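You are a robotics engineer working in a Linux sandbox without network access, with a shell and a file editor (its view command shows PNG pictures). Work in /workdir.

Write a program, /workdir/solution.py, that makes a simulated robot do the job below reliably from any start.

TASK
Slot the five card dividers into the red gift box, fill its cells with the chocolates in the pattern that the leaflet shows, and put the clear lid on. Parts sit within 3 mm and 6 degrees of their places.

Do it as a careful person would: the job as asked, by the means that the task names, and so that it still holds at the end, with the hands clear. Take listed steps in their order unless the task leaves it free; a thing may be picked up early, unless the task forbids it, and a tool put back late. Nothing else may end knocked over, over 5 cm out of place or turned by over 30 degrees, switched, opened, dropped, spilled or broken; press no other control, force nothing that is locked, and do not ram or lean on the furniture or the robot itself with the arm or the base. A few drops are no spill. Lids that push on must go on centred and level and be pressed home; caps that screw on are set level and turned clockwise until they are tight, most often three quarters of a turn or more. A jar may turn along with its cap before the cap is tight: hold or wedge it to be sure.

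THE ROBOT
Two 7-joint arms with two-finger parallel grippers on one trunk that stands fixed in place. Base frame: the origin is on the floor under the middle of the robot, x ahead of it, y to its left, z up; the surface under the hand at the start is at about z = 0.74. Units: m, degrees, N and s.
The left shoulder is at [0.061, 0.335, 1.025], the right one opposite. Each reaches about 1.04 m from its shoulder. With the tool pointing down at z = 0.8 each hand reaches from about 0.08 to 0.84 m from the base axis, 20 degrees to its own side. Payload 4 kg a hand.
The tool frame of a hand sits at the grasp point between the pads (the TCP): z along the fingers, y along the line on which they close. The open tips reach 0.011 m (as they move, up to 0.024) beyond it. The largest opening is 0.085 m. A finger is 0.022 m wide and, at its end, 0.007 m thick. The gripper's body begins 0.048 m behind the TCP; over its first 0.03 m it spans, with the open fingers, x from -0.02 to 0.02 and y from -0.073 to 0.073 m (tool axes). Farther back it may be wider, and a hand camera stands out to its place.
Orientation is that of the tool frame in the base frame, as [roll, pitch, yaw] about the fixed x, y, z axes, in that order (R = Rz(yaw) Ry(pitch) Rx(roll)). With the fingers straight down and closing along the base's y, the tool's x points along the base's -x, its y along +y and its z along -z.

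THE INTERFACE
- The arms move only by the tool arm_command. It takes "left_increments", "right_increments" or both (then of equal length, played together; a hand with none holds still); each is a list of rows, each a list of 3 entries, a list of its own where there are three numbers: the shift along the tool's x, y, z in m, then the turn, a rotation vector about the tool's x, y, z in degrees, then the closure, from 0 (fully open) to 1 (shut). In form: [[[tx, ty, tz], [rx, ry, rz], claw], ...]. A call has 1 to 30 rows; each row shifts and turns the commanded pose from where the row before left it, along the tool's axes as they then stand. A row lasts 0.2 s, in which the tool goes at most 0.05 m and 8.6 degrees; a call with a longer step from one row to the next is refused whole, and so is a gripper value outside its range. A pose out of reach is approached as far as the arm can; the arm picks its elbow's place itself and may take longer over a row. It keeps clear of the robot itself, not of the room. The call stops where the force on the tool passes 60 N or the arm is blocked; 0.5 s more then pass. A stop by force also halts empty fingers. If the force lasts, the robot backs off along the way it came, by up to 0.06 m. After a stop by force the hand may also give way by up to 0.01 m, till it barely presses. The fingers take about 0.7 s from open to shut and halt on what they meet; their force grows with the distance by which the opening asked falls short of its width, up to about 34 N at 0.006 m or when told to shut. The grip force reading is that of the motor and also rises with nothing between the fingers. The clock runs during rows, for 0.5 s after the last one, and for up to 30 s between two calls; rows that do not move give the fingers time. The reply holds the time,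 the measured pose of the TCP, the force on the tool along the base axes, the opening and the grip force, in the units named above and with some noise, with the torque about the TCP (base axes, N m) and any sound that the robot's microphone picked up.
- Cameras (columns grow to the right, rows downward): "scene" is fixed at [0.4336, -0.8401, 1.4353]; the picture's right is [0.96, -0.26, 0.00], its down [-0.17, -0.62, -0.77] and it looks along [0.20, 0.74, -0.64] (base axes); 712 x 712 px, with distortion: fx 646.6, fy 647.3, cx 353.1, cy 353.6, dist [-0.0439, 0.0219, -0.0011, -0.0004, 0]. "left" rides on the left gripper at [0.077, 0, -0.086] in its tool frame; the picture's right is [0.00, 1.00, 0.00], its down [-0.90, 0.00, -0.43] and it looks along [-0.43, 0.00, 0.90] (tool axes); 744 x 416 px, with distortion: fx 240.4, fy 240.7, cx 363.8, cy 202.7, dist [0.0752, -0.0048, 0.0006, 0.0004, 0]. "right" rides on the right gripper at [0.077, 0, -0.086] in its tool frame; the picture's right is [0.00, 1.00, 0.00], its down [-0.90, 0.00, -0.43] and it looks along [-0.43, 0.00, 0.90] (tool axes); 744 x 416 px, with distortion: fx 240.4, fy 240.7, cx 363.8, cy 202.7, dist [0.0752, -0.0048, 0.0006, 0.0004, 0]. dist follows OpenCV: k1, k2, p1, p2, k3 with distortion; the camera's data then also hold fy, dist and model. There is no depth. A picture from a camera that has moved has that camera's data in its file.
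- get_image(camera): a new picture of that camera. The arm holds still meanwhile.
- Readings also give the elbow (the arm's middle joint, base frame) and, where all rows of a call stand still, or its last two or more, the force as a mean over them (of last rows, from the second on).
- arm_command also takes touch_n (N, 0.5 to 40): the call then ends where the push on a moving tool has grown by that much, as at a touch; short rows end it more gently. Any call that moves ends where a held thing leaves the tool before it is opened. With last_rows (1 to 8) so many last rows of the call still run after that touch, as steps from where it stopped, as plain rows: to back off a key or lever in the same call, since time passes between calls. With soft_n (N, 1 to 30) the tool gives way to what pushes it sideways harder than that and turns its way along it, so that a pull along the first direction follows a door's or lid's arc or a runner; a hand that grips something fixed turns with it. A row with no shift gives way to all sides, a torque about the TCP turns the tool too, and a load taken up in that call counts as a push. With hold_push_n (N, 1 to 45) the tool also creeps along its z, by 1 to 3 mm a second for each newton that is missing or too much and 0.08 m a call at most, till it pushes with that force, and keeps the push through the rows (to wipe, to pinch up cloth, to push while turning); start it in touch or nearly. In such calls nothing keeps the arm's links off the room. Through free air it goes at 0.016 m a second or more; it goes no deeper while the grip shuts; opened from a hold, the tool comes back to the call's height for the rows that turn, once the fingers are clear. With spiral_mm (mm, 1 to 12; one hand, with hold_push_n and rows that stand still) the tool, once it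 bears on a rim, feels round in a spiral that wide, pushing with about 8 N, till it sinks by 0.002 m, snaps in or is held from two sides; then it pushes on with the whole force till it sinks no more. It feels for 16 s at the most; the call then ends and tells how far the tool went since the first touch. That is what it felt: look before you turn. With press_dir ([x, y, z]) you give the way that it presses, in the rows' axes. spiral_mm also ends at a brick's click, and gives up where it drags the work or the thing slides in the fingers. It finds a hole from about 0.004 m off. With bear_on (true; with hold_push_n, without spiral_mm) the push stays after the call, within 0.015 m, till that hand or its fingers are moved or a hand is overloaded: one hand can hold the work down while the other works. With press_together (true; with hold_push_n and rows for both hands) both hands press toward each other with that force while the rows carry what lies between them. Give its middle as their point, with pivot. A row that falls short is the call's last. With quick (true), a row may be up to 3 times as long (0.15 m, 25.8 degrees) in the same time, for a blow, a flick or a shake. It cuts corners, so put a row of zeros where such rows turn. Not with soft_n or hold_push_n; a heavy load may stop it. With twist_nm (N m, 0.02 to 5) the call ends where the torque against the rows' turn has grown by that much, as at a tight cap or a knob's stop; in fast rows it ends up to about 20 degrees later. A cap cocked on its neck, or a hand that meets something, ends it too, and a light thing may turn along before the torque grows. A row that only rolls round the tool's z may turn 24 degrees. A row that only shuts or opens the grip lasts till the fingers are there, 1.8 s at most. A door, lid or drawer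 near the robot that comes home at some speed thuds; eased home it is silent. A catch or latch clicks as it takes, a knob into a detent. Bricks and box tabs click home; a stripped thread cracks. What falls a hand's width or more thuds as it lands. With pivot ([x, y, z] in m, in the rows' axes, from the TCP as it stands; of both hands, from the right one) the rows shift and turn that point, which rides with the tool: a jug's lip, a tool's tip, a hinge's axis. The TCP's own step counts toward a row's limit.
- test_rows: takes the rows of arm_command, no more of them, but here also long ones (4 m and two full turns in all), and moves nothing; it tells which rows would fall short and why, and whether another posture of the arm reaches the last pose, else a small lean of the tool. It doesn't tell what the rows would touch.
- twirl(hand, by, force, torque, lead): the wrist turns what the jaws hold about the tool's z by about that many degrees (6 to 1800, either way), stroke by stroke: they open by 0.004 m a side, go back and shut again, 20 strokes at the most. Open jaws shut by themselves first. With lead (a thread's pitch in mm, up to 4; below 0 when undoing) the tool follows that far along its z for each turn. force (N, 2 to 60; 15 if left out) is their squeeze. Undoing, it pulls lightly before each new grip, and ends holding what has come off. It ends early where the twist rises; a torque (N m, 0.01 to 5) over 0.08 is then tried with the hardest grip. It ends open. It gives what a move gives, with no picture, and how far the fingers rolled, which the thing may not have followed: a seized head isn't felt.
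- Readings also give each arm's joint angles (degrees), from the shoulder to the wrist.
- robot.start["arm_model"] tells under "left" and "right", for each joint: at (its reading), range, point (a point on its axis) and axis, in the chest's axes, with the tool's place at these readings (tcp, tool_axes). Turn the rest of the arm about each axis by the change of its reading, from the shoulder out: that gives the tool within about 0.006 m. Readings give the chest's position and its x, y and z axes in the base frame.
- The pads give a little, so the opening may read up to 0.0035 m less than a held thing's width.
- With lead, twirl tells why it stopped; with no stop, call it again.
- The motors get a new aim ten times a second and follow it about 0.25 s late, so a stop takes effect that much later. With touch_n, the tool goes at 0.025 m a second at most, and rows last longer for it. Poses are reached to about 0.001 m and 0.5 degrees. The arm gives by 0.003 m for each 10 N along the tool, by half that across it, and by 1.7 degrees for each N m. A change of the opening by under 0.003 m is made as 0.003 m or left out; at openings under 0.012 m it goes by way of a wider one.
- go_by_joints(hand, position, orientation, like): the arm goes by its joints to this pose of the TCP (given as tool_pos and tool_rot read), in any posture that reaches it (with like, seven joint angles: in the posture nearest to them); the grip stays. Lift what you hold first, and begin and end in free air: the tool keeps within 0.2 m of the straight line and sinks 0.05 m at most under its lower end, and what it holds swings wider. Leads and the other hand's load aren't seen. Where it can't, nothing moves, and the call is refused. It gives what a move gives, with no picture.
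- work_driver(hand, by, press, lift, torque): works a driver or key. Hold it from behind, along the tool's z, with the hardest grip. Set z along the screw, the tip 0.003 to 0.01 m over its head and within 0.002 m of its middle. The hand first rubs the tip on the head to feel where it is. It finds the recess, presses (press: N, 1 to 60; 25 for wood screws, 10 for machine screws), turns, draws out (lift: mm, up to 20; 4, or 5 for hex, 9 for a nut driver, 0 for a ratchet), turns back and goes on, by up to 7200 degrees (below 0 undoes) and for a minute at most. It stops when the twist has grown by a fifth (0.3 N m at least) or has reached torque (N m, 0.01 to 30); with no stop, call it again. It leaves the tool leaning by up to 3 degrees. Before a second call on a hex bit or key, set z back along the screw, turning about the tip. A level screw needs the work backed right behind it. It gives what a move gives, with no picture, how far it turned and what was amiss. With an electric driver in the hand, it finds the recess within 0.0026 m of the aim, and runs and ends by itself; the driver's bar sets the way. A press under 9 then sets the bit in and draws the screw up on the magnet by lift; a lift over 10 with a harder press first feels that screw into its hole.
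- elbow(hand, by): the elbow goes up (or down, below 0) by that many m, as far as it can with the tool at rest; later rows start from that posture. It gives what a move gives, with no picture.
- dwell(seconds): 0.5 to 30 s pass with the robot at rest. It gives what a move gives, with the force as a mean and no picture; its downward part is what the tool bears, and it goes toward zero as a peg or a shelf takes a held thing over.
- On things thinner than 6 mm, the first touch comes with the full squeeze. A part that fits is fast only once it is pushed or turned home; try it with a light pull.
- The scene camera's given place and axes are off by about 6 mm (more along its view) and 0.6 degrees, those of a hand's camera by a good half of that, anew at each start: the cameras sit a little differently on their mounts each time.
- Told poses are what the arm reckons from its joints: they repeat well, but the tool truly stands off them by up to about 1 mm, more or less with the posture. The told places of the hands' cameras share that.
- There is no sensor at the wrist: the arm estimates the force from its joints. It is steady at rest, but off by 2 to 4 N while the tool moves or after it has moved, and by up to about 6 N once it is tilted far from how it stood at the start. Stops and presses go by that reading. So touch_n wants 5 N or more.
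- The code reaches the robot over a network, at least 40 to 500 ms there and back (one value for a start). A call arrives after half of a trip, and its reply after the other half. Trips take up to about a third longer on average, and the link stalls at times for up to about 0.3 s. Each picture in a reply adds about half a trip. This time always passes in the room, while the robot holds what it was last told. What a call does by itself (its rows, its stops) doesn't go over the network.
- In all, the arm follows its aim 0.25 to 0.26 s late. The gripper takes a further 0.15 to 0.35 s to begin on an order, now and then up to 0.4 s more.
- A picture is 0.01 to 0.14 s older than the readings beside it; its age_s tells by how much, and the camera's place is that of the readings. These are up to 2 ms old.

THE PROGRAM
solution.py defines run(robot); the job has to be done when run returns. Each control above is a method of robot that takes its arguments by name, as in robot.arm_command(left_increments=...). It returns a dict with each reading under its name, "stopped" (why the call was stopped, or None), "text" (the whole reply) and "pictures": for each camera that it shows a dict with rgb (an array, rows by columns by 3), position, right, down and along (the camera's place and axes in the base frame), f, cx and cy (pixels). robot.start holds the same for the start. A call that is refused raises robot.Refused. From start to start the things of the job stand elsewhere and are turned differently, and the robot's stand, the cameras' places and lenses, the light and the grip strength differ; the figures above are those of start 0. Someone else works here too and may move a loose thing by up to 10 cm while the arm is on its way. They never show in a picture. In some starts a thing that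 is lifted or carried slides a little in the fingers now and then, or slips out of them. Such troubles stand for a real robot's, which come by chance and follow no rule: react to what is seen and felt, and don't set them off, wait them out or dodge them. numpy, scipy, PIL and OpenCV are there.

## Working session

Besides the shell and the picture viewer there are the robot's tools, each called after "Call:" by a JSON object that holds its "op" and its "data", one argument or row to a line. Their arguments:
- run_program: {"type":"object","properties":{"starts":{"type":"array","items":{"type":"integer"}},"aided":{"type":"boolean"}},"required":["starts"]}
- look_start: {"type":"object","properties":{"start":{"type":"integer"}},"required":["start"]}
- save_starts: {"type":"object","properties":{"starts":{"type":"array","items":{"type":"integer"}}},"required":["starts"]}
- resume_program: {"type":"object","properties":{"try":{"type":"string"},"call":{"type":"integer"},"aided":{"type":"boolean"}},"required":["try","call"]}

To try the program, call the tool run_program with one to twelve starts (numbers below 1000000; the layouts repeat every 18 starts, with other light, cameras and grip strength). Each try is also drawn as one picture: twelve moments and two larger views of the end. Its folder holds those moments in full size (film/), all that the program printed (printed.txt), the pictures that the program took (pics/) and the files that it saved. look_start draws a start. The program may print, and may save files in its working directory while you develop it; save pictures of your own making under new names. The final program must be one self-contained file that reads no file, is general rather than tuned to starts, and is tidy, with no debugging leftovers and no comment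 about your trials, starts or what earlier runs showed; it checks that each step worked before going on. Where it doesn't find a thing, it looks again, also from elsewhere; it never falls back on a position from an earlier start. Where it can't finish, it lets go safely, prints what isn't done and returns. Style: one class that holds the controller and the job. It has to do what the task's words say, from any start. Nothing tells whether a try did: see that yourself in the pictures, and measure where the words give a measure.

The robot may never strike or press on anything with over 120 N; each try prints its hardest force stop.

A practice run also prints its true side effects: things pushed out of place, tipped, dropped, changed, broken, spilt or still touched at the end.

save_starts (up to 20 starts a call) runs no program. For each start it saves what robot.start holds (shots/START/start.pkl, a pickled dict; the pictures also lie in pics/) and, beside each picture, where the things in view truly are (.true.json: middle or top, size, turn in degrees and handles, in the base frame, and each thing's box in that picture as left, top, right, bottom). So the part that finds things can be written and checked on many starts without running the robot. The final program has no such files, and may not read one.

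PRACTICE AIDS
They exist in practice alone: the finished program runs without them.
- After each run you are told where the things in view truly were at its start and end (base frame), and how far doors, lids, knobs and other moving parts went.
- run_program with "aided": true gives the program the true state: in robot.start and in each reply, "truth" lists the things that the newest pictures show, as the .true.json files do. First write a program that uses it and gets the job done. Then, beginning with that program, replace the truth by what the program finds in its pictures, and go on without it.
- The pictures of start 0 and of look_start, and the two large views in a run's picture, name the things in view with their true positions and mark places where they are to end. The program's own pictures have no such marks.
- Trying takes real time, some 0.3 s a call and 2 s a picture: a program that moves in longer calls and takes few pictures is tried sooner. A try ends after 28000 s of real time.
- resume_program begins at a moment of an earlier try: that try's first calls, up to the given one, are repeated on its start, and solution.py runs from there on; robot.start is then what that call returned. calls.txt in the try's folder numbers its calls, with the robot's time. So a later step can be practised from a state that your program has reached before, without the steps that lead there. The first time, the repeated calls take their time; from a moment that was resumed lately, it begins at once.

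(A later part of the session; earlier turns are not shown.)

```bash
cd /workdir; cat src/f_leaflet.py src/g_plan.py; cat dev/debug_tail.py
```

```text
# ---------------------------------------------------------------- the leaflet

PRINT_TINTS = {'dark': (0.12, -0.08, -0.39), 'pink': (0.42, 0.05, -0.25),
               'white': (0.05, -0.16, 0.0), 'gold': (0.16, -0.55, -0.07)}
SHEET_LEAN = 0.55    # how far the sheet falls back for its height


def framed_drawings(view):
    """The four corners of each drawing of a box, clockwise, the lower edge first."""
    ink = cv2.morphologyEx(np.uint8(view.rgb[..., 1] < 135), cv2.MORPH_OPEN, disc(2))
    for piece in cv2.findContours(ink, cv2.RETR_LIST, cv2.CHAIN_APPROX_NONE)[0]:
        area = cv2.contourArea(piece, oriented=True)
        if not 900 < -area < 2e4:
            continue
        corners = np.float32(cv2.approxPolyN(cv2.convexHull(piece), 4).reshape(-1, 2))
        if len(corners) == 4 and -area > 0.88 * cv2.contourArea(corners):
            corners = corners if cv2.contourArea(corners, oriented=True) > 0 else corners[::-1]
            sides = on_level(view, (corners + np.roll(corners, -1, 0)) / 2, TABLE)
            yield np.roll(corners, -np.argmin(sides[:, 0]), 0)


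def drawn_pattern(view, corners):
    """The kind drawn in each cell, and how clear the least clear of them is."""
    outline = np.float32([(-1, 1), (1, 1), (1, -1), (-1, -1)] * BOX_FLANGE)
    points = CELLS[:, None, :2] + lattice(0.006, 0.002, np.eye(2))
    pixels = cv2.perspectiveTransform(points, cv2.getPerspectiveTransform(outline, corners))
    r, g, b = np.median(sample(view.rgb, pixels), axis=1).T + 3
    tints = np.column_stack([np.log(r / g), np.log(b / g), np.log(g / np.sort(g)[-2]) / 2])
    misses = np.linalg.norm(tints[:, None] - list(PRINT_TINTS.values()), axis=-1)
    best, second = np.sort(misses)[:, :2].T
    return [list(PRINT_TINTS)[i] for i in misses.argmin(1)], np.min(second - best) * (best.max() < 0.22)


def sheet_foot(view, corners):
    """The line on which the sheet stands, as a pose whose y leads behind it, and its half length."""
    flat = on_level(view, corners, TABLE)
    back = yaw_of(flat[2] + flat[3] - flat[0] - flat[1])
    along, behind = np.arange(-200, 201) * 0.002, np.arange(-50, 5) * 0.002
    grid = np.dstack([*np.meshgrid(along, behind), np.zeros((len(behind), len(along)))])
    found = []
    for yaw in back - 90 + np.arange(-50, 51):
        foot = np.append(flat[:2].mean(0), yaw)
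        rgb = colours_at(view, in_box(foot, grid))[0]
        step = likeness(rgb[3:], 'pale') * likeness(rgb[:-3], 'wood')
        scores = step[:, abs(along) < 0.12].sum(1) * np.roll(step, 1, 0)[:, abs(along) < 0.12].sum(1)
        found.append((scores.max(), foot, behind[scores.argmax() + 1], step[scores.argmax()]))
    _, foot, edge, seen = max(found, key=lambda f: f[0])
    first, last = np.percentile(along[seen >= seen.max() / 2], (1, 99))
    return np.append(in_box(foot, [(first + last) / 2, edge, 0]), foot[3]), (last - first) / 2


def read_leaflet(view):
    """The pattern and the sheet's foot, or None if this picture shows no filled box clearly."""
    readings = [(*drawn_pattern(view, corners), corners) for corners in framed_drawings(view)]
    readings = [r for r in readings if r[1] > 0.07 and all(0 < r[0].count(kind) <= 6 for kind in PRINT_TINTS)]
    if not readings:
        return None
    pattern, _, corners = max(readings, key=lambda r: r[1])
    foot, half = sheet_foot(view, corners)
    return SimpleNamespace(pattern=pattern, foot=foot, half=half)


def behind_sheet(leaflet, point):
    along, behind, _ = (point - leaflet.foot[:3]) @ turned(leaflet.foot[3])
    return behind > 0.008 and abs(along) < leaflet.half + behind / 2
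# ---------------------------------------------------------------- what a hand can do
# A hand's pose is (x, y, z, yaw, tilt) of its tool point.

def hand_pose(tips, yaw, tilt, opening):
    """The pose that puts the middle between the fingertips at this point."""
    return np.array([*(tips - tip_reach(opening) * tool_axes(yaw, tilt)[:, 2]), yaw, tilt])


def raised(pose, z):
    return np.array([*pose[:2], max(pose[2], z), *pose[3:]])


def backed(pose, by):
    """The pose, drawn back along its fingers."""
    return pose - [*(by * tool_axes(*pose[3:])[:, 2]), 0, 0]


def arm_line(hand, pose):
    """From the shoulder to the wrist."""
    return pose[:3] - HAND * tool_axes(*pose[3:])[:, 2] - SHOULDER[hand]


def reachable(hand, pose, stretch=0.0):
    """The pose, with its yaw wound the way the wrist gets there; None if the arm cannot take it."""
    line = arm_line(hand, pose)
    span = np.linalg.norm(line)
    roll = wrap(pose[3] - yaw_of(line) - 180)
    if not 0.34 < span < 0.716 + stretch or not -150 < -roll * SIDE[hand] < 165 or abs(roll) + abs(pose[4]) > 200:
        return None
    along = (UPPER_ARM ** 2 - FOREARM ** 2 + span ** 2) / (2 * span)
    elbow = unit(line) * along + unit(UP - line * line[2] / span ** 2) * np.sqrt(UPPER_ARM ** 2 - along ** 2)
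    if unit(line - elbow) @ tool_axes(*pose[3:])[:, 2] < np.cos(np.radians(100)):
        return None
    return np.array([*pose[:3], yaw_of(line) + 180 * SIDE[hand] + roll, pose[4]])


def within_reach(hand, pose):
    """The pose, drawn toward the shoulder or pushed from it as far as the arm needs."""
    line = arm_line(hand, pose)
    level = np.sqrt(np.clip(line @ line, 0.33 ** 2, 0.73 ** 2) - line[2] ** 2)
    return pose + [*(unit(line[:2]) * level - line[:2]), 0, 0, 0]


def way_rows(hand, start, axes, goal, claw, step):
    """The rows that lead a hand straight to the goal, from a pose at which its axes are these."""
    lag = start - within_reach(hand, start)
    roll = Rotation.from_matrix(tool_axes(*start[3:]).T @ axes).as_rotvec()
    for count in range(1, 400):
        to_go = np.linspace(1, 0, count + 1)
        poses = np.array([within_reach(hand, goal + part * (start - goal)) + part * lag for part in to_go])
        frames = [tool_axes(*pose[3:]) for pose in poses] @ Rotation.from_rotvec(np.outer(to_go, roll)).as_matrix()
        shifts = np.einsum('nij,ni->nj', frames[:-1], np.diff(poses[:, :3], axis=0))
        turns = Rotation.from_matrix(frames[:-1].transpose(0, 2, 1) @ frames[1:]).as_rotvec(degrees=True)
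        if (np.linalg.norm(shifts, axis=1).max() < step and np.linalg.norm(turns, axis=1).max() < 8.4
                and abs(goal[3] - start[3]) < 9 * count):
            break
    return [[shift, turn, claw] for shift, turn in zip(shifts.tolist(), turns.tolist())]


def hand_shape(opening):
    """Points on the outside of a hand, in its own frame."""
    tip, gap = tip_reach(opening), opening / 2
    rings = [(0.011, (gap + 0.001, gap + 0.007), tip), (0.011, (gap + 0.011,), tip - 0.02),
             (0.012, (gap + 0.016,), tip - 0.038), (0.02, (0, 0.035, 0.07), -0.048),
             (0.04, (0, 0.04), -0.09), (0.045, (0, 0.04), -0.13), (0.045, (0, 0.04), -0.17)]
    points = [(sx * x, sy * y, z) for x, ys, z in rings for y in ys for sx in (-1, 0, 1) for sy in (-1, 1)]
    return np.array(points + list(product([0.1], (-0.025, 0, 0.025), (-0.078, -0.11))))


def room_plan(views, z, lid):
    """How far each place at height z is from anything that stands there (below zero inside it)."""
    points = np.dstack([PLAN, np.full(PLAN.shape[:2], z)])
    free = dark = 0
    for view in views:
        rgb, clear = colours_at(view, points)
        free = np.maximum(free, clear * (likeness(rgb, 'wood') + likeness(rgb, 'marble') * (z > TABLE + SLAB + 0.003)))
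        dark = np.maximum(dark, cv2.morphologyEx(np.float32(clear * likeness(rgb, 'dark')), cv2.MORPH_OPEN, disc(5)))
    free = cv2.medianBlur(np.uint8((free > 0.5) & (dark < 0.8)), 3)
    if lid is not None:
        free[beyond(lid, LID_SIZE, points) < 0] = 0
    return (cv2.distanceTransform(free, cv2.DIST_L2, 3) - cv2.distanceTransform(1 - free, cv2.DIST_L2, 3)) * PLAN_STEP


def room_at(room, points):
    return sample(room, ((points[..., :2] - PLAN[0, 0]) / PLAN_STEP).reshape(-1, 1, 2)).reshape(points.shape[:-1])


def crowding(room, leaflet, pose, shape, margin):
    """How far the low parts of a hand come inside the margin round other things, or any into the leaflet."""
    points = shape @ tool_axes(*pose[3:]).T + pose[:3]
    low = points[points[:, 2] < TABLE + CLUTTER]
    along, behind, height = ((points - leaflet.foot[:3]) @ turned(leaflet.foot[3])).T
    into_sheet = (behind - SHEET_LEAN * height + 0.008)[abs(along) < leaflet.half + 0.04]
    lack = np.maximum(margin - room_at(room, low), 0) if len(low) else np.zeros(1)
    return (lack.max() + lack.mean()) / 2 + 5 * into_sheet.max(initial=0)


# ================================================================ development only
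import pickle, time, traceback
LOG = []
class Tap:
    def __init__(s, robot):
        s.r = robot; s.start = robot.start; s.Refused = robot.Refused; s.n = 0; s.last = robot.start
    def slim(s, d): return {k: v for k, v in d.items() if k not in ('pictures', 'text', 'arm_model')}
    def inject(s, kw):
        import sys
        j = JOB[0]; key = j.hand + '_increments'; rows = kw[key]
        names = []; f = sys._getframe(1)
        while f: names.append(f.f_code.co_name); f = f.f_back
        if not INJECT or 'touch_n' in kw or not any(n in names for n in INJECT['within']) or not j.holds(float(j.read('opening'))): return None
        if not INJECT['width'][0] < j.read('opening') < INJECT['width'][1]: return None
        if not hasattr(s, 'rng'): s.rng = np.random.default_rng(int(abs(s.start['left_tool_pos'][0]) * 1e6)); s.fuse = {}
        k = INJECT['key'](j)
        if k not in s.fuse: s.fuse[k] = s.rng.uniform(*INJECT['fuse']) if s.rng.random() < INJECT['p'] else 1e9
        for i, row in enumerate(rows):
            s.fuse[k] -= np.linalg.norm(row[0])
            if s.fuse[k] < 0:
                s.fuse[k] = 1e9; claw = row[2]; wide = max(0.0, min(claw - 0.2, 0.8))
                rows = rows[:max(i - 1, 0)] + [[a, b, wide] for a, b, _ in rows[max(i - 1, 0):i + 2]] + [[[0, 0, 0], [0, 0, 0], wide]] * 3 + [[[0, 0, 0], [0, 0, 0], claw]] * 4
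                if len(rows) > 30: s.r.arm_command(**{key: rows[:-20]}); s.n += 1; rows = rows[-20:]
                r = dict(s.r.arm_command(**{key: rows})); r['stopped'] = 'INJECTED: the held thing left the tool'
                return r
    def arm_command(s, **kw):
        r = s.inject(kw) or s.r.arm_command(**kw); s.n += 1; s.last = r
        LOG.append(dict(n=s.n, kind='arm', opts={k: v for k, v in kw.items() if 'incr' not in k}, reading=s.slim(r)))
        if r['stopped'] and 'changed by as much' not in r['stopped']: note('STOPPED', r['stopped'][:200])
        for line in r['text'].splitlines():
            if 'sound' in line.lower() or 'heard' in line.lower() or 'short' in line.lower(): note('TEXT', line[:160])
        return r
    def go_by_joints(s, **kw):
        try: r = s.r.go_by_joints(**kw)
        except s.Refused as e: note('REFUSED', str(e)[:300]); raise
        s.n += 1; s.last = r
        LOG.append(dict(n=s.n, kind='arm', opts=kw, reading=s.slim(r))); note('JOINTS', r['stopped'], np.array(r[kw['hand'] + '_joint angles']), r['t'])
        return r
    def get_image(s, camera):
        r = s.r.get_image(camera=camera); s.n += 1
        import sys
        f = sys._getframe(2)
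        LOG.append(dict(n=s.n, kind='pic', cam=camera, tag=f.f_code.co_name, truth=r.get('truth'), last=s.slim(s.last), mount=JOB[0].mount.get(camera), box=None if JOB[0].box is None else JOB[0].box.copy(),
                        **{k: v for k, v in r['pictures'][camera].items() if k != 'rgb'}))
        return r
JOB = []
INJECT = None
def note(*a):
    np.set_printoptions(suppress=True, linewidth=200)
    f = lambda x: (np.round(x, 3 if np.abs(x).min() < 1 and np.abs(x).max() < 1.5 else 1).tolist() if isinstance(x, (np.ndarray, float)) else x)
    line = ' '.join(str(f(x)) for x in a); n = JOB[0].robot.n
    LOG.append(dict(n=n, kind='note', args=a, line=line))
    with open('notes.txt', 'a') as o: o.write('%d %s\n' % (n, line))
def run(robot):
    JOB.append(GiftBoxJob(Tap(robot)))
    try:
        if RESUME: globals()['job'] = JOB[0]; exec(RESUME, globals())
        else: JOB[0].work()
    except Exception as e:
        note('FAILED', traceback.format_exc()); print('FAILED', repr(e))
    finally:
        note('END t=%.0f cpu=%.0f' % (JOB[0].reading['t'], time.process_time()))
        pickle.dump(LOG, open('log.pkl', 'wb'))
```

```bash
cd /workdir; sed -n 1,470p src/h_job.py
```

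```text
# ---------------------------------------------------------------- the job

HOVER = TABLE + 0.10
PARK = {'left': (0.28, 0.44, 1.02, 200, 0), 'right': (0.28, -0.52, 1.02, -200, 0)}
SURVEY = {'left': [(0.40, 0.15, 1.02, 10, 0), (0.55, 0.08, 1.02, 0, 0), (0.66, 0.28, 1.02, 20, 5)],
          'right': [(0.40, -0.18, 1.02, -10, 0), (0.55, -0.2, 1.02, -15, 0), (0.66, -0.2, 1.0, -15, 10)]}
READING = [(0.70, y, z, -20, 25) for y, z in ((-0.32, 0.95), (-0.45, 0.95), (-0.2, 0.95), (-0.32, 1.0))]
PINCH, WIDE = 0.026, 0.044    # the opening on a chocolate, and on the way down to it
SQUEEZE = 0.022    # the opening asked for: it holds every kind, and dents none
TIPS_UNDER_MIDDLE = {'dark': 0.003, 'pink': 0.004, 'white': 0.005, 'gold': 0.003}
PLAY = 0.003    # between each finger and a chocolate that they straddle
MEETING = {'left': (0.6, -0.08, 0.93), 'right': (0.6, 0.08, 0.93)}    # where this hand passes a divider on


class GiftBoxJob:
    """Drives one arm at a time through the job, and looks before and after every step."""

    def __init__(self, robot):
        self.robot = robot
        self.reading = robot.start
        self.hand = 'right'
        self.claw = {hand: 0.0 for hand in SIDE}
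        self.mount = {}
        self.surveys = {}
        self.tried = []    # places that have been dealt with since the surveys were made
        self.box = self.leaflet = None
        self.rest = None    # where the last divider or the lid was taken from
        self.lost_at = None    # where a thing last left the fingers
        self.seated = []
        self.pushes = [0] * len(CELLS)
        self.to_do = ['the dividers', 'the chocolates', 'the lid']

    # ------------------------------------------------------------ moving

    def command(self, rows, **options):
        """Plays the rows on the working hand; tells why they were stopped, if they were."""
        for first in range(0, len(rows), 30):
            self.reading = self.robot.arm_command(**{self.hand + '_increments': rows[first:first + 30]}, **options)
            if 'held thing' in (self.reading['stopped'] or ''):
                self.lost_at = self.read('tool_pos')
            if self.reading['stopped']:
                break
        return self.reading['stopped']

    def read(self, name):
        return np.array(self.reading[f'{self.hand}_{name}'])

    def axes(self):
        return Rotation.from_euler('xyz', self.read('tool_rot'), degrees=True).as_matrix()

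    def pose(self):
        place, axes = self.read('tool_pos'), self.axes()
        roll = self.read('joint angles')[[4, 6]].sum()
        wound = yaw_of(place - SHOULDER[self.hand]) + SIDE[self.hand] * (180 - roll)
        yaw = wound + wrap(yaw_of(axes[:, 1]) - 90 - wound)
        return np.array([*place, yaw, np.degrees(np.arctan2(-axes[2, 0], -axes[2, 2]))])

    def move(self, goal, step=0.045):
        """Goes straight to the goal, also when a slip of the held thing ends a call on the way."""
        for _ in range(3):
            stop = self.command(way_rows(self.hand, self.pose(), self.axes(), goal, self.claw[self.hand], step))
            if not stop:
                return
            if 'held thing' not in stop:
                raise RuntimeError('the arm met something on its way')

    def shift(self, by, step=0.045, **options):
        """Moves by this much in the base frame, without turning."""
        count = int(np.linalg.norm(by) / step) + 1
        row = [(np.array(by) @ self.axes() / count).tolist(), [0, 0, 0], self.claw[self.hand]]
        return self.command([row] * count, **options)

    def rise(self):
        for _ in range(3):
            if self.pose()[2] > HOVER - 0.012 or not self.shift(UP * (HOVER - self.pose()[2]), step=0.02):
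                return

    def by_joints(self, place, orientation, like):
        """Goes to a pose in the posture nearest to these joint angles; false if the arm cannot."""
        with suppress(self.robot.Refused):
            self.reading = self.robot.go_by_joints(hand=self.hand, position=list(place), like=np.float64(like).tolist(),
                                                   orientation=np.float64(orientation).tolist())
            return not self.reading['stopped']
        return False

    def unflip(self):
        """Brings a wrist that is flipped over, high above the table, back to its usual posture."""
        self.by_joints([0.45, 0.25 * SIDE[self.hand], 1.0], [180, 0, 0], [0, 35, 0, 90, 0, 55, 0])

    def travel(self, goal):
        """Goes to the goal by way of a height at which nothing is in the way."""
        if self.read('joint angles')[5] < 0 and abs(goal[4]) < 25 and self.pose()[2] > HOVER - 0.015:
            self.move(np.array([0.45, 0.05 * SIDE[self.hand], 1.0, self.pose()[3], 0]))
            self.unflip()
        if np.linalg.norm((goal - self.pose())[:2]) > 0.012 or np.abs(goal - self.pose())[3:].max() > 12:
            self.rise()
            self.move(raised(goal, HOVER))
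            if goal[2] >= HOVER:
                return
        self.move(goal)

    def reach_over(self, pose, height):
        """Goes to this height over a pose, as exactly as may be; false if the arm does not get there."""
        goal = raised(pose, pose[2] + height)
        for _ in range(4):
            miss = abs(goal - self.pose())
            if miss[:2].max() < 0.00055 and miss[2] < 0.003 and miss[3:].max() < 0.35:
                return True
            self.travel(goal)
        miss = abs(goal - self.pose())
        return miss[:3].max() < 0.004 and miss[3:].max() < 3

    def lower(self, z, force=6, step=0.004):
        """Goes down to z; true if a touch stops the hand first. An early touch has to be felt twice."""
        for _ in range(2):
            stop = self.shift(UP * (z - self.pose()[2]), step=step, touch_n=force)
            if self.pose()[2] < z + 0.005:
                break
        return bool(stop)

    def jaws(self, opening):
        claw = float(np.clip(1 - opening / FULL_OPENING, 0, 1))
        if claw != self.claw[self.hand]:
            self.claw[self.hand] = claw
            self.command([[[0, 0, 0], [0, 0, 0], claw]])

    def holds(self, width):
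        squeezing = self.read('opening') > FULL_OPENING * (1 - self.claw[self.hand]) + 0.001
        return squeezing and max(width - 0.006, width / 2) < self.read('opening') < min(width + 0.008, 1.9 * width)

    def park(self):
        self.travel(np.array(PARK[self.hand], float))

    def use(self, hand):
        """Makes this the working hand, with the other out of its way and its camera calibrated."""
        if hand != self.hand:
            self.park()
            self.hand = hand
        if hand not in self.mount:
            self.calibrate()

    # ------------------------------------------------------------ looking

    def look(self, pose=None):
        if pose is not None:
            self.travel(np.array(pose, float))
        picture = self.robot.get_image(camera=self.hand)['pictures'][self.hand]
        return make_view(picture, self.read('tool_pos'), self.axes(), self.read('opening'),
                         self.mount.get(self.hand, np.zeros(6)))

    def survey(self, offset=0.0):
        """Takes new pictures of the working hand's side of the table."""
        self.surveys[self.hand] = [self.look(np.add(pose, [offset, offset, 0, 0, 0])) for pose in SURVEY[self.hand]]
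        self.tried = [place for place in self.tried if place[1] * SIDE[self.hand] < -0.1]
        return self.surveys[self.hand]

    def overview(self):
        return [view for views in self.surveys.values() for view in views]

    def search(self, spot, side, hint):
        """Yields the hint, then what spot(views) finds; surveys anew, from elsewhere, when that runs out."""
        if hint is not None:
            yield hint
        for hand, offset in ((None, 0), (side, 0.02), (OTHER[side], 0.02), (side, -0.05)):
            if hand:
                self.use(hand)
                self.jaws(FULL_OPENING)
                self.survey(offset)
            for place in spot(self.overview()):
                known = any(np.linalg.norm(place[:2] - old[:2]) < 0.016 for old in self.tried)
                if not (known or self.leaflet and behind_sheet(self.leaflet, place[:3])):
                    self.tried.append(place[:3])
                    yield place

    def calibrate(self):
        """Finds the box, and from three views of it how the working hand's camera sits on its mount."""
        for offset in (0.0, 0.03, -0.05, 0.0):
            box = rough_box(self.survey(offset))
            box = self.box if box is None else box
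            if box is None:
                continue
            bearing = yaw_of(box[:3] - SHOULDER[self.hand])
            yaws = bearing + SIDE[self.hand] * np.array([30, 105, 180])
            views = [self.look([*(box[:3] + 0.03 * heading(yaw) + 0.11 * UP), yaw, 0]) for yaw in yaws]
            box, mount = fit_mount(views, box)
            if box is not None:
                self.mount[self.hand] = mount
                self.keep_box(box)
                for view in self.surveys[self.hand]:
                    set_mount(view, mount)
                return
        raise RuntimeError('the box was not found')

    def keep_box(self, box):
        if self.box is not None:
            box[3] = self.box[3] + wrap(box[3] - self.box[3], 180)
        self.box = box

    def see_box(self, view):
        """Brings the box's pose up to date; false if it took more than this picture to find it."""
        for reaches in ((12, 6, 3, 2), (3, 2)):
            box = fit_box(view, self.box, reaches)
            if box is not None:
                self.keep_box(box)
                return True
        for offset in (None, 0.0, 0.04):
            box = rough_box([view] if offset is None else self.survey(offset))
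            if box is not None:
                view = self.look(np.array([*box[:2], HOVER, *self.view_of(box[:3])[3:]]))
                box = fit_box(view, box, (20, 12, 6, 3, 2))
            if box is not None:
                self.keep_box(box)
                return False
        raise RuntimeError('the box was lost from sight')

    def approach(self, pose):
        """Stops just above a pose over the box; gives it trued to the box as seen from there, or None."""
        before = self.box
        self.travel(raised(pose, pose[2] + 0.025))
        if not self.see_box(self.look()):
            return None
        error = in_box(self.box, (pose[:3] - before[:3]) @ turned(before[3])) - pose[:3]
        pose = pose + [*error[:2], 0, 0, 0]
        return pose if np.linalg.norm(error) < 0.008 and self.reach_over(pose, 0.025) else None

    def stance(self, point, hand=None):
        """The most upright way to put the fingertips at a point, turning the hand as little as may be."""
        hand = hand or self.hand
        now = self.pose()[3] if hand == self.hand else PARK[hand][3]
        for tilt in sorted(range(-35, 26, 5), key=abs):
            poses = [reachable(hand, hand_pose(point, now + turn, tilt, PINCH)) for turn in range(0, 360, 15)]
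            if poses := [pose for pose in poses if pose is not None]:
                return min(poses, key=lambda pose: abs(pose[3] - now))
        return None

    def view_of(self, point):
        """A pose that has the camera about straight over a point."""
        pose = self.stance(point)
        yaw, tilt = self.pose()[3:] if pose is None else pose[3:]
        camera = tool_axes(yaw, tilt) @ [0.077, 0, -0.086]
        return np.array([*(point - camera * np.clip(1 + tilt / 30, 0, 1))[:2], HOVER, yaw, tilt])

    def read_pattern(self):
        self.use('right')
        self.jaws(FULL_OPENING)
        readings = [read_leaflet(view) for view in self.surveys['right']]
        for pose in READING:
            self.leaflet = read_leaflet(self.look(pose))
            if self.leaflet and any(other and other.pattern == self.leaflet.pattern for other in readings):
                return
            readings.append(self.leaflet)
        raise RuntimeError('the leaflet could not be read')

    # ------------------------------------------------------------ dividers and lid

    def slot_pose(self, bar, slot):
        x, y, yaw = slot
        return np.append(in_box(self.box, [x, y, bar.seat]), self.box[3] + yaw)

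    def bar_grip(self, bar, pose, slot, hands=tuple(SIDE)):
        """The hand and pose that can take a bar from where it stands to its slot with the least lean."""
        goal, grips = self.slot_pose(bar, slot), []
        for hand, tilt, turn in product(hands, range(-36, 31, 3), range(0, 360, 15 if bar is RIBBON else 180)):
            down = UP * (bar.bite - corner_drop(tilt) * (1 if bar is RIBBON else 0.6))
            pick = reachable(hand, hand_pose(pose[:3] - down, pose[3] + turn, tilt, bar.jaws[1]))
            if pick is None:
                continue
            for flip in (0, 180):
                put = reachable(hand, hand_pose(goal[:3] - down, goal[3] + turn + flip, tilt, bar.jaws[1]))
                if put is not None:
                    cost = abs(tilt) + 8 * (hand != self.hand) + abs(wrap(turn, 90)) / 10 + abs(put[3] - pick[3]) / 100
                    grips.append((cost, hand, pick))
        return min(grips, key=lambda grip: grip[0])[1:] if grips else (None, None)

    def take_bar(self, bar, slot, hint):
        """Finds a bar and grips it; gives the hand's pose in the bar's frame, or None."""
        def spot(views):
            return [pose for pose in rough_bars(views, bar) if bar is RIBBON or beyond(self.box, BOX_OUTSIDE, pose) > 0]

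        for pose in self.search(spot, 'left', hint):
            for reach in (0.012, 0.005, 0.005, 0.005):
                hand, grip = self.bar_grip(bar, pose, slot)
                if hand is None:
                    break
                self.use(hand)
                self.jaws(FULL_OPENING)
                view = self.look(backed(grip, bar.stand_off))
                seen = trace_bar(view, bar, pose, reach)
                note('lying', bar.name, seen and seen.pose * [1e3, 1e3, 1e3, 1], seen and seen.whole, seen and seen.excess * 1e3)
                if not seen or seen.whole and abs(seen.excess) > 0.027:
                    break
                if seen.whole and abs(seen.excess) > 0.007:    # it is higher or lower than was thought
                    seen.pose[:3] += (view.eye - seen.pose[:3]) * seen.excess / (bar.length + seen.excess)
                moved, pose = np.linalg.norm((seen.pose - pose)[:3]), seen.pose
                if moved < 0.004 and (hold := self.grip_bar(bar, pose, slot, bar.jaws[0])) is not None:
                    self.rest = pose
                    return hold
        return None

    def grip_bar(self, bar, pose, slot, opening):
        """Closes on the bar at this pose; gives the hand's pose in the bar's frame, or None."""
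        grip = self.bar_grip(bar, pose, slot, [self.hand])[1]
        if grip is None:
            return None
        self.jaws(opening)
        if self.reach_over(grip, 0.025) and self.lower(grip[2]):
            note('touch', (self.pose()[2] - grip[2]) * 1e3)
            self.shift(UP * 0.002)
        if self.pose()[2] < grip[2] + 0.005:
            self.jaws(0)
            note('bite', bar.name, self.read('opening') * 1e3, grip)
            if self.holds(bar.jaws[1]):
                return np.append((self.pose()[:3] - pose[:3]) @ turned(pose[3]), self.pose()[3:] - [pose[3], 0])
            self.jaws(opening)
        self.shift(UP * 0.06)
        return None

    def without_seated(self, views):
        """The pictures, with the dividers that are in their slots left out."""
        for view, (bar, slot) in product(views, self.seated):
            corners = product((-bar.length / 2, bar.length / 2), (-0.003, 0.003), (-bar.depth, 0.001))
            hide(view, in_box(self.slot_pose(bar, slot), list(corners)))
        return views

    def take_stray(self, bar, slot, offset):
        """Picks up a divider that has fallen; gives the hand's pose in its frame, or None."""
        self.jaws(FULL_OPENING)
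        for pose in rough_strays(self.without_seated(self.survey(offset)), bar, self.lost_at):
            hand, over = self.bar_grip(bar, pose, slot)
            if hand is None:
                continue
            self.use(hand)
            self.jaws(FULL_OPENING)
            views = [self.look(backed(over, 0.085) + [*(side * heading(over[3] + 90)), 0, 0])
                     for side in (0.06, 0, -0.06)]
            card = fit_stray(self.without_seated(views), bar, pose)
            if card:
                self.lost_at = card.middle
                return (self.take_by_faces if abs(card.top[2]) > 0.6 else self.take_by_edges)(bar, slot, card)
        return None

    def take_by_faces(self, bar, slot, card):
        """Grips a divider that stands askew; the fingers right it, but its slope stays."""
        upper, slope = card.top * np.sign(card.top[2]), np.degrees(np.arcsin(card.along[2]))
        for along in np.array([0, 0.36, -0.36]) * bar.length:
            place = card.middle + along * card.along + upper * [0.25, 0.25, 0.5] * bar.depth
            opening = bar.jaws[0] + np.linalg.norm(upper[:2]) * bar.depth
            hold = self.grip_bar(bar, np.append(place, yaw_of(card.along)), slot, opening)
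            if hold is None:
                continue
            if card.top[2] < 0:    # it is upside down, and is tipped over to be taken by its edges
                self.jaws(bar.jaws[0])
                self.shift(0.016 * self.axes()[:, 1], step=0.004, touch_n=6)
                return None
            hold[:3] = Rotation.from_euler('y', slope, degrees=True).apply(hold[:3])
            hold += [along, 0, -bar.depth * (1 - upper[2]), 0, -slope * heading(hold[3])[0]]
            return hold
        return None

    def pinch(self, bar, grip, width):
        """Closes on the edges of a flat divider; true if the ground kept the fingertips from going round them."""
        self.jaws(bar.depth + 0.008)
        shallow = self.reach_over(grip, 0.03) and self.lower(grip[2], step=0.002)
        note('edge height', (self.pose()[2] - grip[2]) * 1e3, grip, shallow)
        if self.pose()[2] < grip[2] + 0.008 + corner_drop(grip[4]):
            if shallow:    # the fingertips have to bear on the ground, or they climb on the card
                self.shift(-0.003 * UP)
            self.jaws(width + 0.002)
            self.jaws(width - 0.0018)
            note('edges', self.read('opening') * 1e3, self.read('grasp_force'))
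        if not self.holds(width):
            self.jaws(bar.depth + 0.008)
        return shallow

    def take_by_edges(self, bar, slot, card):
        """Grips a divider that lies flat by its edges, near an end, and passes it to the other hand."""
        arm, width, grips = bar.length / 2 - 0.014, bar.depth * np.linalg.norm(card.top[:2]), []
        for hand, way in product(SIDE, (card.along, -card.along)):
            tips = card.middle - way * arm - UP * (0.005 + abs(card.top[2]) * bar.depth / 2)
            poses = [reachable(hand, hand_pose(tips, yaw_of(way), tilt, width))
                     for tilt in sorted(range(-30, 31, 3), key=abs)]
            if self.bar_grip(bar, np.array([*MEETING[hand], 50 * SIDE[hand]]), slot, [OTHER[hand]])[0]:
                grips += [(hand, pose) for pose in poses if pose is not None][:1]
        for hand, grip in sorted(grips, key=lambda grip: abs(grip[1][4]) + 8 * (grip[0] != self.hand)):
            self.use(hand)
            shallow = self.pinch(bar, grip, width)
            if not self.holds(width):
                continue
            on_rack = hand_pose(np.array([-arm - 0.012, 0, -0.009]), 0, grip[4], width)
            rest = self.carry_pose(self.rest, on_rack) if shallow and self.rest is not None else None
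            if rest is not None:    # its end stands out over the rack, where the fingertips can go round it
                self.lost_at, side = self.rest, np.sign(card.top @ heading(grip[3] + 90))
                self.put_back(bar, on_rack)
                card = SimpleNamespace(middle=self.rest[:3] - 0.012 * heading(rest[3]) - 0.009 * UP,
                                       along=heading(rest[3]), top=side * heading(rest[3] + 90))
                self.pinch(bar, rest - [0, 0, 0.005, 0, 0], bar.depth)
            return self.hand_over(bar, slot, card) if self.holds(width) else None
        return None

    def hand_over(self, bar, slot, card):
        """Holds the divider that is gripped by its edges out upright, and takes it with the other hand."""
        giver, pick, hold = self.hand, self.pose(), None
        middle, along, top = np.array([card.middle - pick[:3], card.along, card.top]) @ self.axes()
        bearing, roll = yaw_of(MEETING[giver] - SHOULDER[giver]), 90 * np.sign(top[1])
        self.travel(reachable(giver, np.array([0.45, 0.05 * SIDE[giver], 1.0, bearing - roll, 0])))
        posture = [-bearing * SIDE[giver], 59, 0, 119, 0, -88, -roll * SIDE[giver]]
        if self.by_joints(MEETING[giver], [roll, 0, bearing + roll], posture) and self.holds(bar.depth):
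            place = self.read('tool_pos') + self.axes() @ middle + UP * bar.depth / 2
            pose, self.hand = np.append(place, yaw_of(self.axes() @ along)), OTHER[giver]
            note('meeting', pose, self.reading[giver + '_joint angles'], self.reading[giver + '_elbow'])
            hold = self.grip_bar(bar, pose, slot, 0.03)
            self.hand = giver
            if hold is not None:
                self.jaws(0.035)
                self.shift(-0.04 * heading(bearing))
            self.hand = OTHER[giver]
            self.shift(0.25 * heading(90 * SIDE[self.hand]))
            self.hand = giver
        self.unflip()
        if hold is not None:
            self.use(OTHER[giver])
        elif self.holds(bar.depth) and self.reach_over(pick, 0.025):
            self.lower(pick[2])
            self.jaws(bar.depth + 0.008)
        return hold

    def carry_pose(self, goal, hold):
        """The hand's pose that has the held bar at the goal, either way round; None if out of reach."""
        poses = [reachable(self.hand, np.array([*in_box(end, hold[:3]), end[3] + hold[3], hold[4]]), 0.012)
                 for end in (goal, goal + [0, 0, 0, 180])]
        now = self.pose()[3]
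        return min((pose for pose in poses if pose is not None), key=lambda pose: abs(pose[3] - now), default=None)

    def line_up(self, bar, slot, hold, nudge):
        """Brings the held bar just over its slot; gives the hand's height when it is home, or None."""
        for looks in range(7):
            goal = self.slot_pose(bar, slot)
            home = self.carry_pose(np.append(in_box(goal, nudge), goal[3]), hold)
            if home is None:
                return None
            miss = abs(raised(home, home[2] + 0.03) - self.pose())
            if not (self.reach_over(home, 0.03) and self.holds(bar.jaws[1])):
                return None
            if looks and miss[:3].max() < 0.0025 and miss[3] < 1.5:
                return home[2]
            view, hand = self.look(), self.pose()
            frame = np.append(hand[:3] - turned(hand[3] - hold[3]) @ hold[:3], hand[3] - hold[3])
            seen = trace_bar(view, bar, frame, 0.006)
            note('held', bar.name, seen and (seen.pose - frame) * [1e3, 1e3, 1e3, 1], seen and seen.whole, seen and seen.excess * 1e3)
            if seen:
                hold[:3], hold[3] = (hand[:3] - seen.pose[:3]) @ turned(seen.pose[3]), hand[3] - seen.pose[3]
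            self.see_box(view)
        return None

    def slot_in(self, bar, slot, hold):
        """Lowers the held bar into its slot and lets it go there; false if it will not go in."""
        for aside in (0, 0.0012, -0.0012):
            home = self.line_up(bar, slot, hold, (0, aside, 0))
            if home is None:
                return False
            for slide in (0, 0.002, -0.004):    # an end that has come down on the rim is eased off it
                if slide:
                    self.shift(UP * 0.006)
                    self.shift(slide * heading(self.slot_pose(bar, slot)[3]), step=0.002)
                self.lower(home + bar.stop)
                note('seat', bar.name, (self.pose()[2] - home) * 1e3, self.read('ft_force'))
                if self.pose()[2] < home + max(0.0065, bar.stop + 0.0015):
                    if bar is RIBBON:
                        self.lower(home - 0.01, 15, step=0.001)
                    self.jaws(bar.jaws[0])
```

```bash
cd /workdir; sed -n 471,810p src/h_job.py
```

```text
                    return True
            self.rise()
        return False

    def press_home(self, bar, slot):
        """Pushes a divider down to its seat with shut fingers; false if it stays high."""
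        yaw, tilt = self.pose()[3:]
        pose = hand_pose(self.slot_pose(bar, slot)[:3] + UP * (0.0015 + corner_drop(tilt)), yaw, tilt, 0)
        self.shift(UP * 0.022)
        self.jaws(0)
        if self.reach_over(pose, 0.022):
            self.lower(pose[2])
        note('pressed', bar.name, (self.pose()[2] - pose[2]) * 1e3, self.read('ft_force'))
        return self.pose()[2] < pose[2] + 0.002

    def put_back(self, bar, hold):
        rest = None if self.rest is None else self.carry_pose(self.rest, hold)
        if rest is None or not self.reach_over(rest, 0.03):
            raise RuntimeError(f'the {bar.name} could be neither fitted nor put back')
        self.lower(rest[2] - 0.003)
        self.jaws(max(bar.jaws[0], self.read('opening') + 0.008))
        self.rise()

    def bar_in_place(self, bar, slot):
        """Looks at a slot from above; gives whether its bar sits well, and where a bar is seen there."""
        self.rise()
        self.jaws(FULL_OPENING)
        view = self.look()
        if bar is not RIBBON and not self.see_box(view):    # a lid that is on hides the box's outline
            view = self.look(raised(self.stance(self.slot_pose(bar, slot)[:3]), HOVER))
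        goal = self.slot_pose(bar, slot)
        seen = trace_bar(view, bar, goal, 0.008)
        note('after', bar.name, seen and np.append((seen.pose - goal)[:3] @ turned(goal[3]) * 1e3, (seen.pose - goal)[3]), seen and seen.whole, seen and seen.excess * 1e3)
        if seen is None:
            return False, None
        miss = abs(seen.pose - goal)
        return miss[:2].max() < 0.0035 and miss[3] < 3 and seen.excess < 0.007, seen.pose

    def fit_bar(self, bar, slot):
        """Takes a bar and puts it into its slot, until it is seen to sit there."""
        hint = self.lost_at = None
        for attempt in range(12):
            self.rise()
            if self.lost_at is None or bar is RIBBON or attempt == 6:
                hold = self.take_bar(bar, slot, hint)
            else:
                hold = self.take_stray(bar, slot, 0.02 * (attempt % 3 - 1))
            hint = None
            if hold is None:
                self.lost_at = self.box if self.lost_at is None else self.lost_at
                continue
            self.lost_at = self.slot_pose(bar, slot)
            placed = self.slot_in(bar, slot, hold)
            if not placed and self.holds(bar.jaws[1]):
                self.put_back(bar, hold)
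                hint = self.lost_at = self.rest
                continue
            down = bar is RIBBON or placed and self.press_home(bar, slot)
            sits, hint = self.bar_in_place(bar, slot)
            if sits and down:
                self.seated.append((bar, slot))
                return
            if hint is not None:
                self.lost_at = hint
        raise RuntimeError(f'the {bar.name} could not be fitted')

    # ------------------------------------------------------------ chocolates

    def lid(self):
        poses = [pose for pose in rough_bars(self.overview(), RIBBON)
                 if beyond(self.box, BOX_FLANGE, pose) > 0.03 and not behind_sheet(self.leaflet, pose[:3])]
        return poses[0] if poses else None

    def hand_for(self, *points):
        """The hand that gets to all these points with the least lean."""
        def cost(hand):
            poses = [self.stance(point, hand) for point in points]
            leans = [60 if pose is None else abs(pose[4]) for pose in poses]
            return max(leans) + 40 * (poses[0] is None) + 8 * (hand != self.hand)
        return min(SIDE, key=cost)

    def examine(self, kind, point):
        """The chocolate at about this point, from three close pictures; None if there is none."""
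        pose = self.stance(point)
        if pose is None:
            return None
        self.jaws(FULL_OPENING)
        views = [self.look(self.view_of(point))]
        pose = backed(pose, HOVER - pose[2])
        views += [self.look(pose + [*(side * heading(pose[3] + 90)), 0, 0]) for side in (0.045, -0.045)]
        chocolate = fit_chocolate(views, kind, point)
        chocolate.views = views
        note('examine', kind, point, chocolate.middle * 1e3, chocolate.axis, chocolate.score)
        on_table = abs(chocolate.middle[2] - TABLE - 0.02) < 0.02 and beyond(self.box, BOX_OUTSIDE, chocolate.middle) > 0.01
        return chocolate if on_table and chocolate.score > LEAST_SCORE[kind] else None

    def find_chocolate(self, kind, cell, hint):
        def spot(views):
            lid = self.lid()
            return [found.middle for found in rough_chocolates(views) if found.kind == kind
                    and beyond(self.box, BOX_OUTSIDE, found.middle) > 0.003
                    and (lid is None or beyond(lid, LID_SIZE, found.middle) > 0)]

        for point in self.search(spot, 'right', hint):
            self.use(self.hand_for(point, cell))
            if chocolate := self.examine(kind, point):
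                return chocolate
        raise LookupError(f'no more {kind} chocolates were found')

    def over_cell(self, cell, tilt, held):
        """The pose from which a chocolate, held at this point of the tool, drops into the cell."""
        now, poses = self.pose()[3], []
        for turn in range(0, 360, 15):
            axes = tool_axes(self.box[3] + turn, tilt)
            z = TABLE + BOX_RIM + 0.0012 - tip_reach(PINCH) * axes[2, 2] + corner_drop(tilt)
            pose = reachable(self.hand, np.array([*(cell - axes @ held)[:2], z, self.box[3] + turn, tilt]))
            if pose is not None:
                poses.append((abs(wrap(turn - 45, 90)) + abs(pose[3] - now) / 12, pose))
        return min(poses, key=lambda found: found[0])[1] if poses else None

    def chocolate_grip(self, chocolate, cell):
        """The pose to take a chocolate in, and the tilt to set it down in if it cannot go straight to its cell."""
        middle, axis, now = chocolate.middle, chocolate.axis, self.pose()[3]
        under = TIPS_UNDER_MIDDLE[chocolate.kind]
        room = room_plan(chocolate.views, middle[2] - under, self.lid())
        upright, grips = axis[2] > np.cos(np.radians(20)), []
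        for tilt in range(-35, 26, 5) if upright else range(-60, 31, 5):
            direct = upright and abs(tilt) <= 20 and self.over_cell(cell, tilt, UP * 0.02) is not None
            for yaw in yaw_of(axis) + np.arange(0, 360, 10):
                axes = tool_axes(yaw, tilt)
                pose = reachable(self.hand, hand_pose(middle + under * axes[:, 2], yaw, tilt, PINCH))
                if pose is None:
                    continue
                put = np.clip(tilt + np.degrees(np.arctan2(axis @ heading(yaw), axis[2])), -62, 30)
                lean = np.degrees(np.arccos(np.clip((tool_axes(yaw, put) @ axes.T @ axis)[2], -1, 1)))
                cost = abs(tilt) / 10 if direct else 2.5 + (abs(tilt) + abs(put)) / 100 + lean / 20
                if lean > 35:
                    cost, put = 7 + abs(tilt) / 30, tilt
                cost += 10 * ramp(abs(axis @ axes[:, 1]), 0.3, 0.6)
                cost += 800 * crowding(room, self.leaflet, pose, hand_shape(WIDE), 0.005) + abs(pose[3] - now) / 300
                grips.append((cost, pose, None if direct else put))
        note('grip', *min(grips, key=lambda grip: grip[0]) if grips else '')
        return min(grips, key=lambda grip: grip[0])[1:] if grips else (None, None)

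    def take_chocolate(self, chocolate, grip, opening=WIDE):
        """Lifts a chocolate; gives the place of its middle in the tool's frame, or None."""
        self.jaws(opening)
        if self.reach_over(grip, 0.03) and self.lower(grip[2]):
            note('touch', (self.pose()[2] - grip[2]) * 1e3)
            self.shift(UP * 0.002)
        if self.pose()[2] < grip[2] + 0.011:
            self.jaws(SQUEEZE)
        held = (chocolate.middle - self.pose()[:3]) @ self.axes() * [1, 0, 1]
        note('gripped', self.read('opening') * 1e3, held * 1e3)
        if not self.holds(PINCH):
            self.jaws(opening)
        self.rise()
        return held if self.holds(PINCH) else None

    def set_down(self, held, tilt, cell):
        """Puts the held chocolate on a free spot from which it is easy to get to its cell."""
        room = room_plan(self.overview(), TABLE + 0.005, self.lid())
        spots = np.dstack([PLAN, np.full(room.shape, TABLE + MIDDLE)])[::12, ::12].reshape(-1, 3)
        spots = spots[(room_at(room, spots) > 0.045) & (beyond(self.box, BOX_FLANGE, spots) > 0.05)]
        bringer, now, shape = self.hand_for(cell), self.pose(), hand_shape(WIDE)
        spots = spots[abs(np.linalg.norm((spots - SHOULDER[bringer])[:, :2], axis=1) - 0.5) < 0.17]
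        for spot in sorted(spots, key=lambda spot: np.linalg.norm(spot - now[:3]) + np.linalg.norm(spot - cell)):
            poses = [reachable(self.hand, np.array([*(spot - tool_axes(yaw, tilt) @ held), yaw, tilt]))
                     for yaw in range(0, 360, 20)]
            poses = [pose for pose in poses if pose is not None and crowding(room, self.leaflet, pose, shape, 0.02) == 0]
            if not poses:
                continue
            pose = min(poses, key=lambda pose: abs(pose[3] - now[3]))
            view = self.look(backed(pose, 0.09))
            if not self.holds(PINCH):
                return None
            rgb, clear = colours_at(view, spot + lattice(0.024, 0.003, np.eye(3)[:2])[:, None])
            note('stage', pose, np.sum(clear * (likeness(rgb, 'wood') < 0.5)), clear.mean())
            if np.sum(clear * (likeness(rgb, 'wood') < 0.5)) < 25 and self.reach_over(pose, 0.025):
                if self.lower(pose[2] - 0.006):
                    note('touch', (self.pose()[2] - pose[2]) * 1e3)
                    self.shift(UP * 0.001)
                self.jaws(WIDE)
                self.rise()
                return spot
        raise RuntimeError('there is no free spot to set a chocolate down on')

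    def drop_in(self, index, held):
        """Lets the held chocolate go just over its cell, unless something is in the way there."""
        for _ in range(4):
            pose = self.over_cell(in_box(self.box, CELLS[index]), round(self.pose()[4] / 5) * 5, held)
            if pose is None or not self.holds(PINCH):
                return
            pose = self.approach(pose)
            if pose is not None and self.holds(PINCH):
                if self.lower(pose[2]):
                    note('touch', (self.pose()[2] - pose[2]) * 1e3)
                    self.shift(UP * 0.0015)
                if self.pose()[2] < pose[2] + 0.004:
                    note('release', index, (self.pose() - pose) * [1e3, 1e3, 1e3, 1, 1], pose[4])
                    self.jaws(self.read('opening') + 0.0025)
                    self.jaws(PINCH + 0.007)
                self.rise()
                return

    def bring(self, index, hint):
        """Brings a chocolate to an empty cell; gives where it is if it got only part of the way."""
        cell = in_box(self.box, CELLS[index])
        for _ in range(8):
            chocolate = self.find_chocolate(self.leaflet.pattern[index], cell, hint)
            grip, put = self.chocolate_grip(chocolate, cell)
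            held = None if grip is None else self.take_chocolate(chocolate, grip)
            hint = None if grip is None else chocolate.middle
            if held is not None and put is not None:
                hint = self.set_down(held, put, cell)
            elif held is not None:
                self.drop_in(index, held)
                return self.set_down(held, grip[4], cell) if self.holds(PINCH) else None
        return hint

    def crown_pose(self, point, across, opening):
        """The pose with the fingertips just clear of the box about a point, closing along the given yaw."""
        self.use(self.hand_for(point))
        corners = point + np.array(list(product((-1, 1), (-1, 1), [0]))) * [opening / 2 + 0.009, 0.012, 0] @ turned(across).T
        floor = BOX_RIM if beyond(self.box, BOX_INSIDE, corners).max() > 0 else LONG.seat
        poses = [reachable(self.hand, hand_pose(np.append(point[:2], TABLE + floor + 0.0013 + corner_drop(tilt)),
                                                across + turn, tilt, opening))
                 for tilt in range(-30, 26, 3) for turn in (90, -90)]
        now = self.pose()[3]
        return min((pose for pose in poses if pose is not None),
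                   key=lambda pose: abs(pose[4]) + abs(pose[3] - now) / 100, default=None)

    def centre(self, chocolate, cell, extra):
        """Straddles the top of a chocolate and pushes it to the middle of its cell, without a squeeze."""
        way = (cell - chocolate.middle) * [1, 1, 0]
        opening = 2 * (girth(chocolate.kind, BOX_RIM - BOX_FLOOR) + PLAY)
        pose = self.crown_pose(chocolate.middle, yaw_of(way), opening)
        self.jaws(opening)
        if pose is not None and (pose := self.approach(pose)) is not None and not self.lower(pose[2]):
            if abs(self.pose()[2] - pose[2]) > 0.0006:
                self.lower(pose[2])
            gap = self.read('opening')
            tips = self.pose()[:3] + tip_reach(gap) * self.axes()[:, 2]
            slack = gap / 2 - girth(chocolate.kind, tips[2] - TABLE - BOX_FLOOR)
            end = pose[:3] + way + (slack + extra) * unit(way)
            note('centre', (self.pose() - pose) * [1e3, 1e3, 1e3, 1, 1], pose[4], (tips[2] - TABLE) * 1e3, slack * 1e3, extra * 1e3)
            for _ in range(2):
                if (end - self.pose()[:3]) @ unit(way) > 0.0006:
                    self.shift((end - self.pose()[:3]) * [1, 1, 0], step=0.002)
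            note('pushed', (self.pose()[:3] - end) * 1e3, self.read('ft_force'))
        self.rise()

    def take_out(self, chocolate, cell, turn):
        """Lifts a chocolate out of a cell by its top, and gives where it was set down."""
        grip = self.crown_pose(chocolate.middle, self.box[3] + turn, 0.033)
        held = None if grip is None else self.take_chocolate(chocolate, grip - [0, 0, 0.002, 0, 0], 0.033)
        return None if held is None else self.set_down(held, grip[4], cell)

    def look_into(self, index):
        """The middle of a cell's floor, and the chocolate that is seen in it."""
        self.jaws(FULL_OPENING)
        for _ in range(4):
            cell = in_box(self.box, CELLS[index])
            view = self.look(self.view_of(cell))
            if self.see_box(view) and np.linalg.norm(in_box(self.box, CELLS[index]) - cell) < 0.015:
                cell = in_box(self.box, CELLS[index])
                return cell, cell_content(view, cell)
        raise RuntimeError('the cells could not be seen')

    def fill_cell(self, index):
        """Works on a cell till its chocolate stands in the middle of it; true if it did so already."""
        kind, hint, pushed, extra = self.leaflet.pattern[index], None, np.zeros(3), 0.0
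        for steps in range(9):
            cell, content = self.look_into(index)
            note('cell', index, kind, content and (content.kind, content.upright), content and (content.middle - cell)[:2] @ turned(self.box[3])[:2, :2] * 1e3)
            off = None if content is None else (content.middle - cell) * [1, 1, 0]
            if content is None:
                hint = self.bring(index, hint)
            elif content.kind != kind or not content.upright:
                spot = self.take_out(content, cell, 90 * steps)
                hint = spot if content.kind == kind else None
            elif np.linalg.norm(off) > 0.002 + 0.0001 * self.pushes[index] + 0.0004 * (steps == 0):
                extra, pushed = np.clip(extra - 0.6 * off @ pushed, -0.0025, 0.0025), -unit(off)
                self.pushes[index] += 1
                self.centre(content, cell, extra)
            else:
                return steps == 0
        return False

    def fill_box(self):
        """Goes through the cells until a whole round finds nothing left to do."""
        order = sorted(range(len(CELLS)), key=lambda index: list(BODY).index(self.leaflet.pattern[index]))
        for _ in range(4):
            done, trouble = 0, 'the chocolates would not stay in their places'
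            for index in order:
                try:
                    done += self.fill_cell(index)
                except LookupError as missing:    # it may turn up in a wrong cell
                    note('NOTFOUND', str(missing))
                    trouble = str(missing)
            if done == len(CELLS):
                return
        raise RuntimeError(trouble)

    # ------------------------------------------------------------ the whole

    def work(self):
        self.use('left')
        for bar, slot in SLOTS:
            self.fit_bar(bar, slot)
        self.to_do.remove('the dividers')
        self.read_pattern()
        self.fill_box()
        self.to_do.remove('the chocolates')
        self.fit_bar(RIBBON, (0, 0, 90))
        self.to_do.remove('the lid')
        self.park()

    def let_go(self):
        """Lowers whatever the working hand holds till it rests, opens, and goes clear."""
        if self.holds(float(self.read('opening'))):
            self.lower(TABLE + 0.026)
            self.jaws(self.read('opening') + 0.01)
        self.rise()
        self.park()


def run(robot):
    job = GiftBoxJob(robot)
    try:
        job.work()
    except (RuntimeError, robot.Refused) as trouble:
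        print(f"Not done: {', '.join(job.to_do) or 'moving the hand clear'}, because {trouble}.")
        with suppress(RuntimeError, robot.Refused):
            job.let_go()
```

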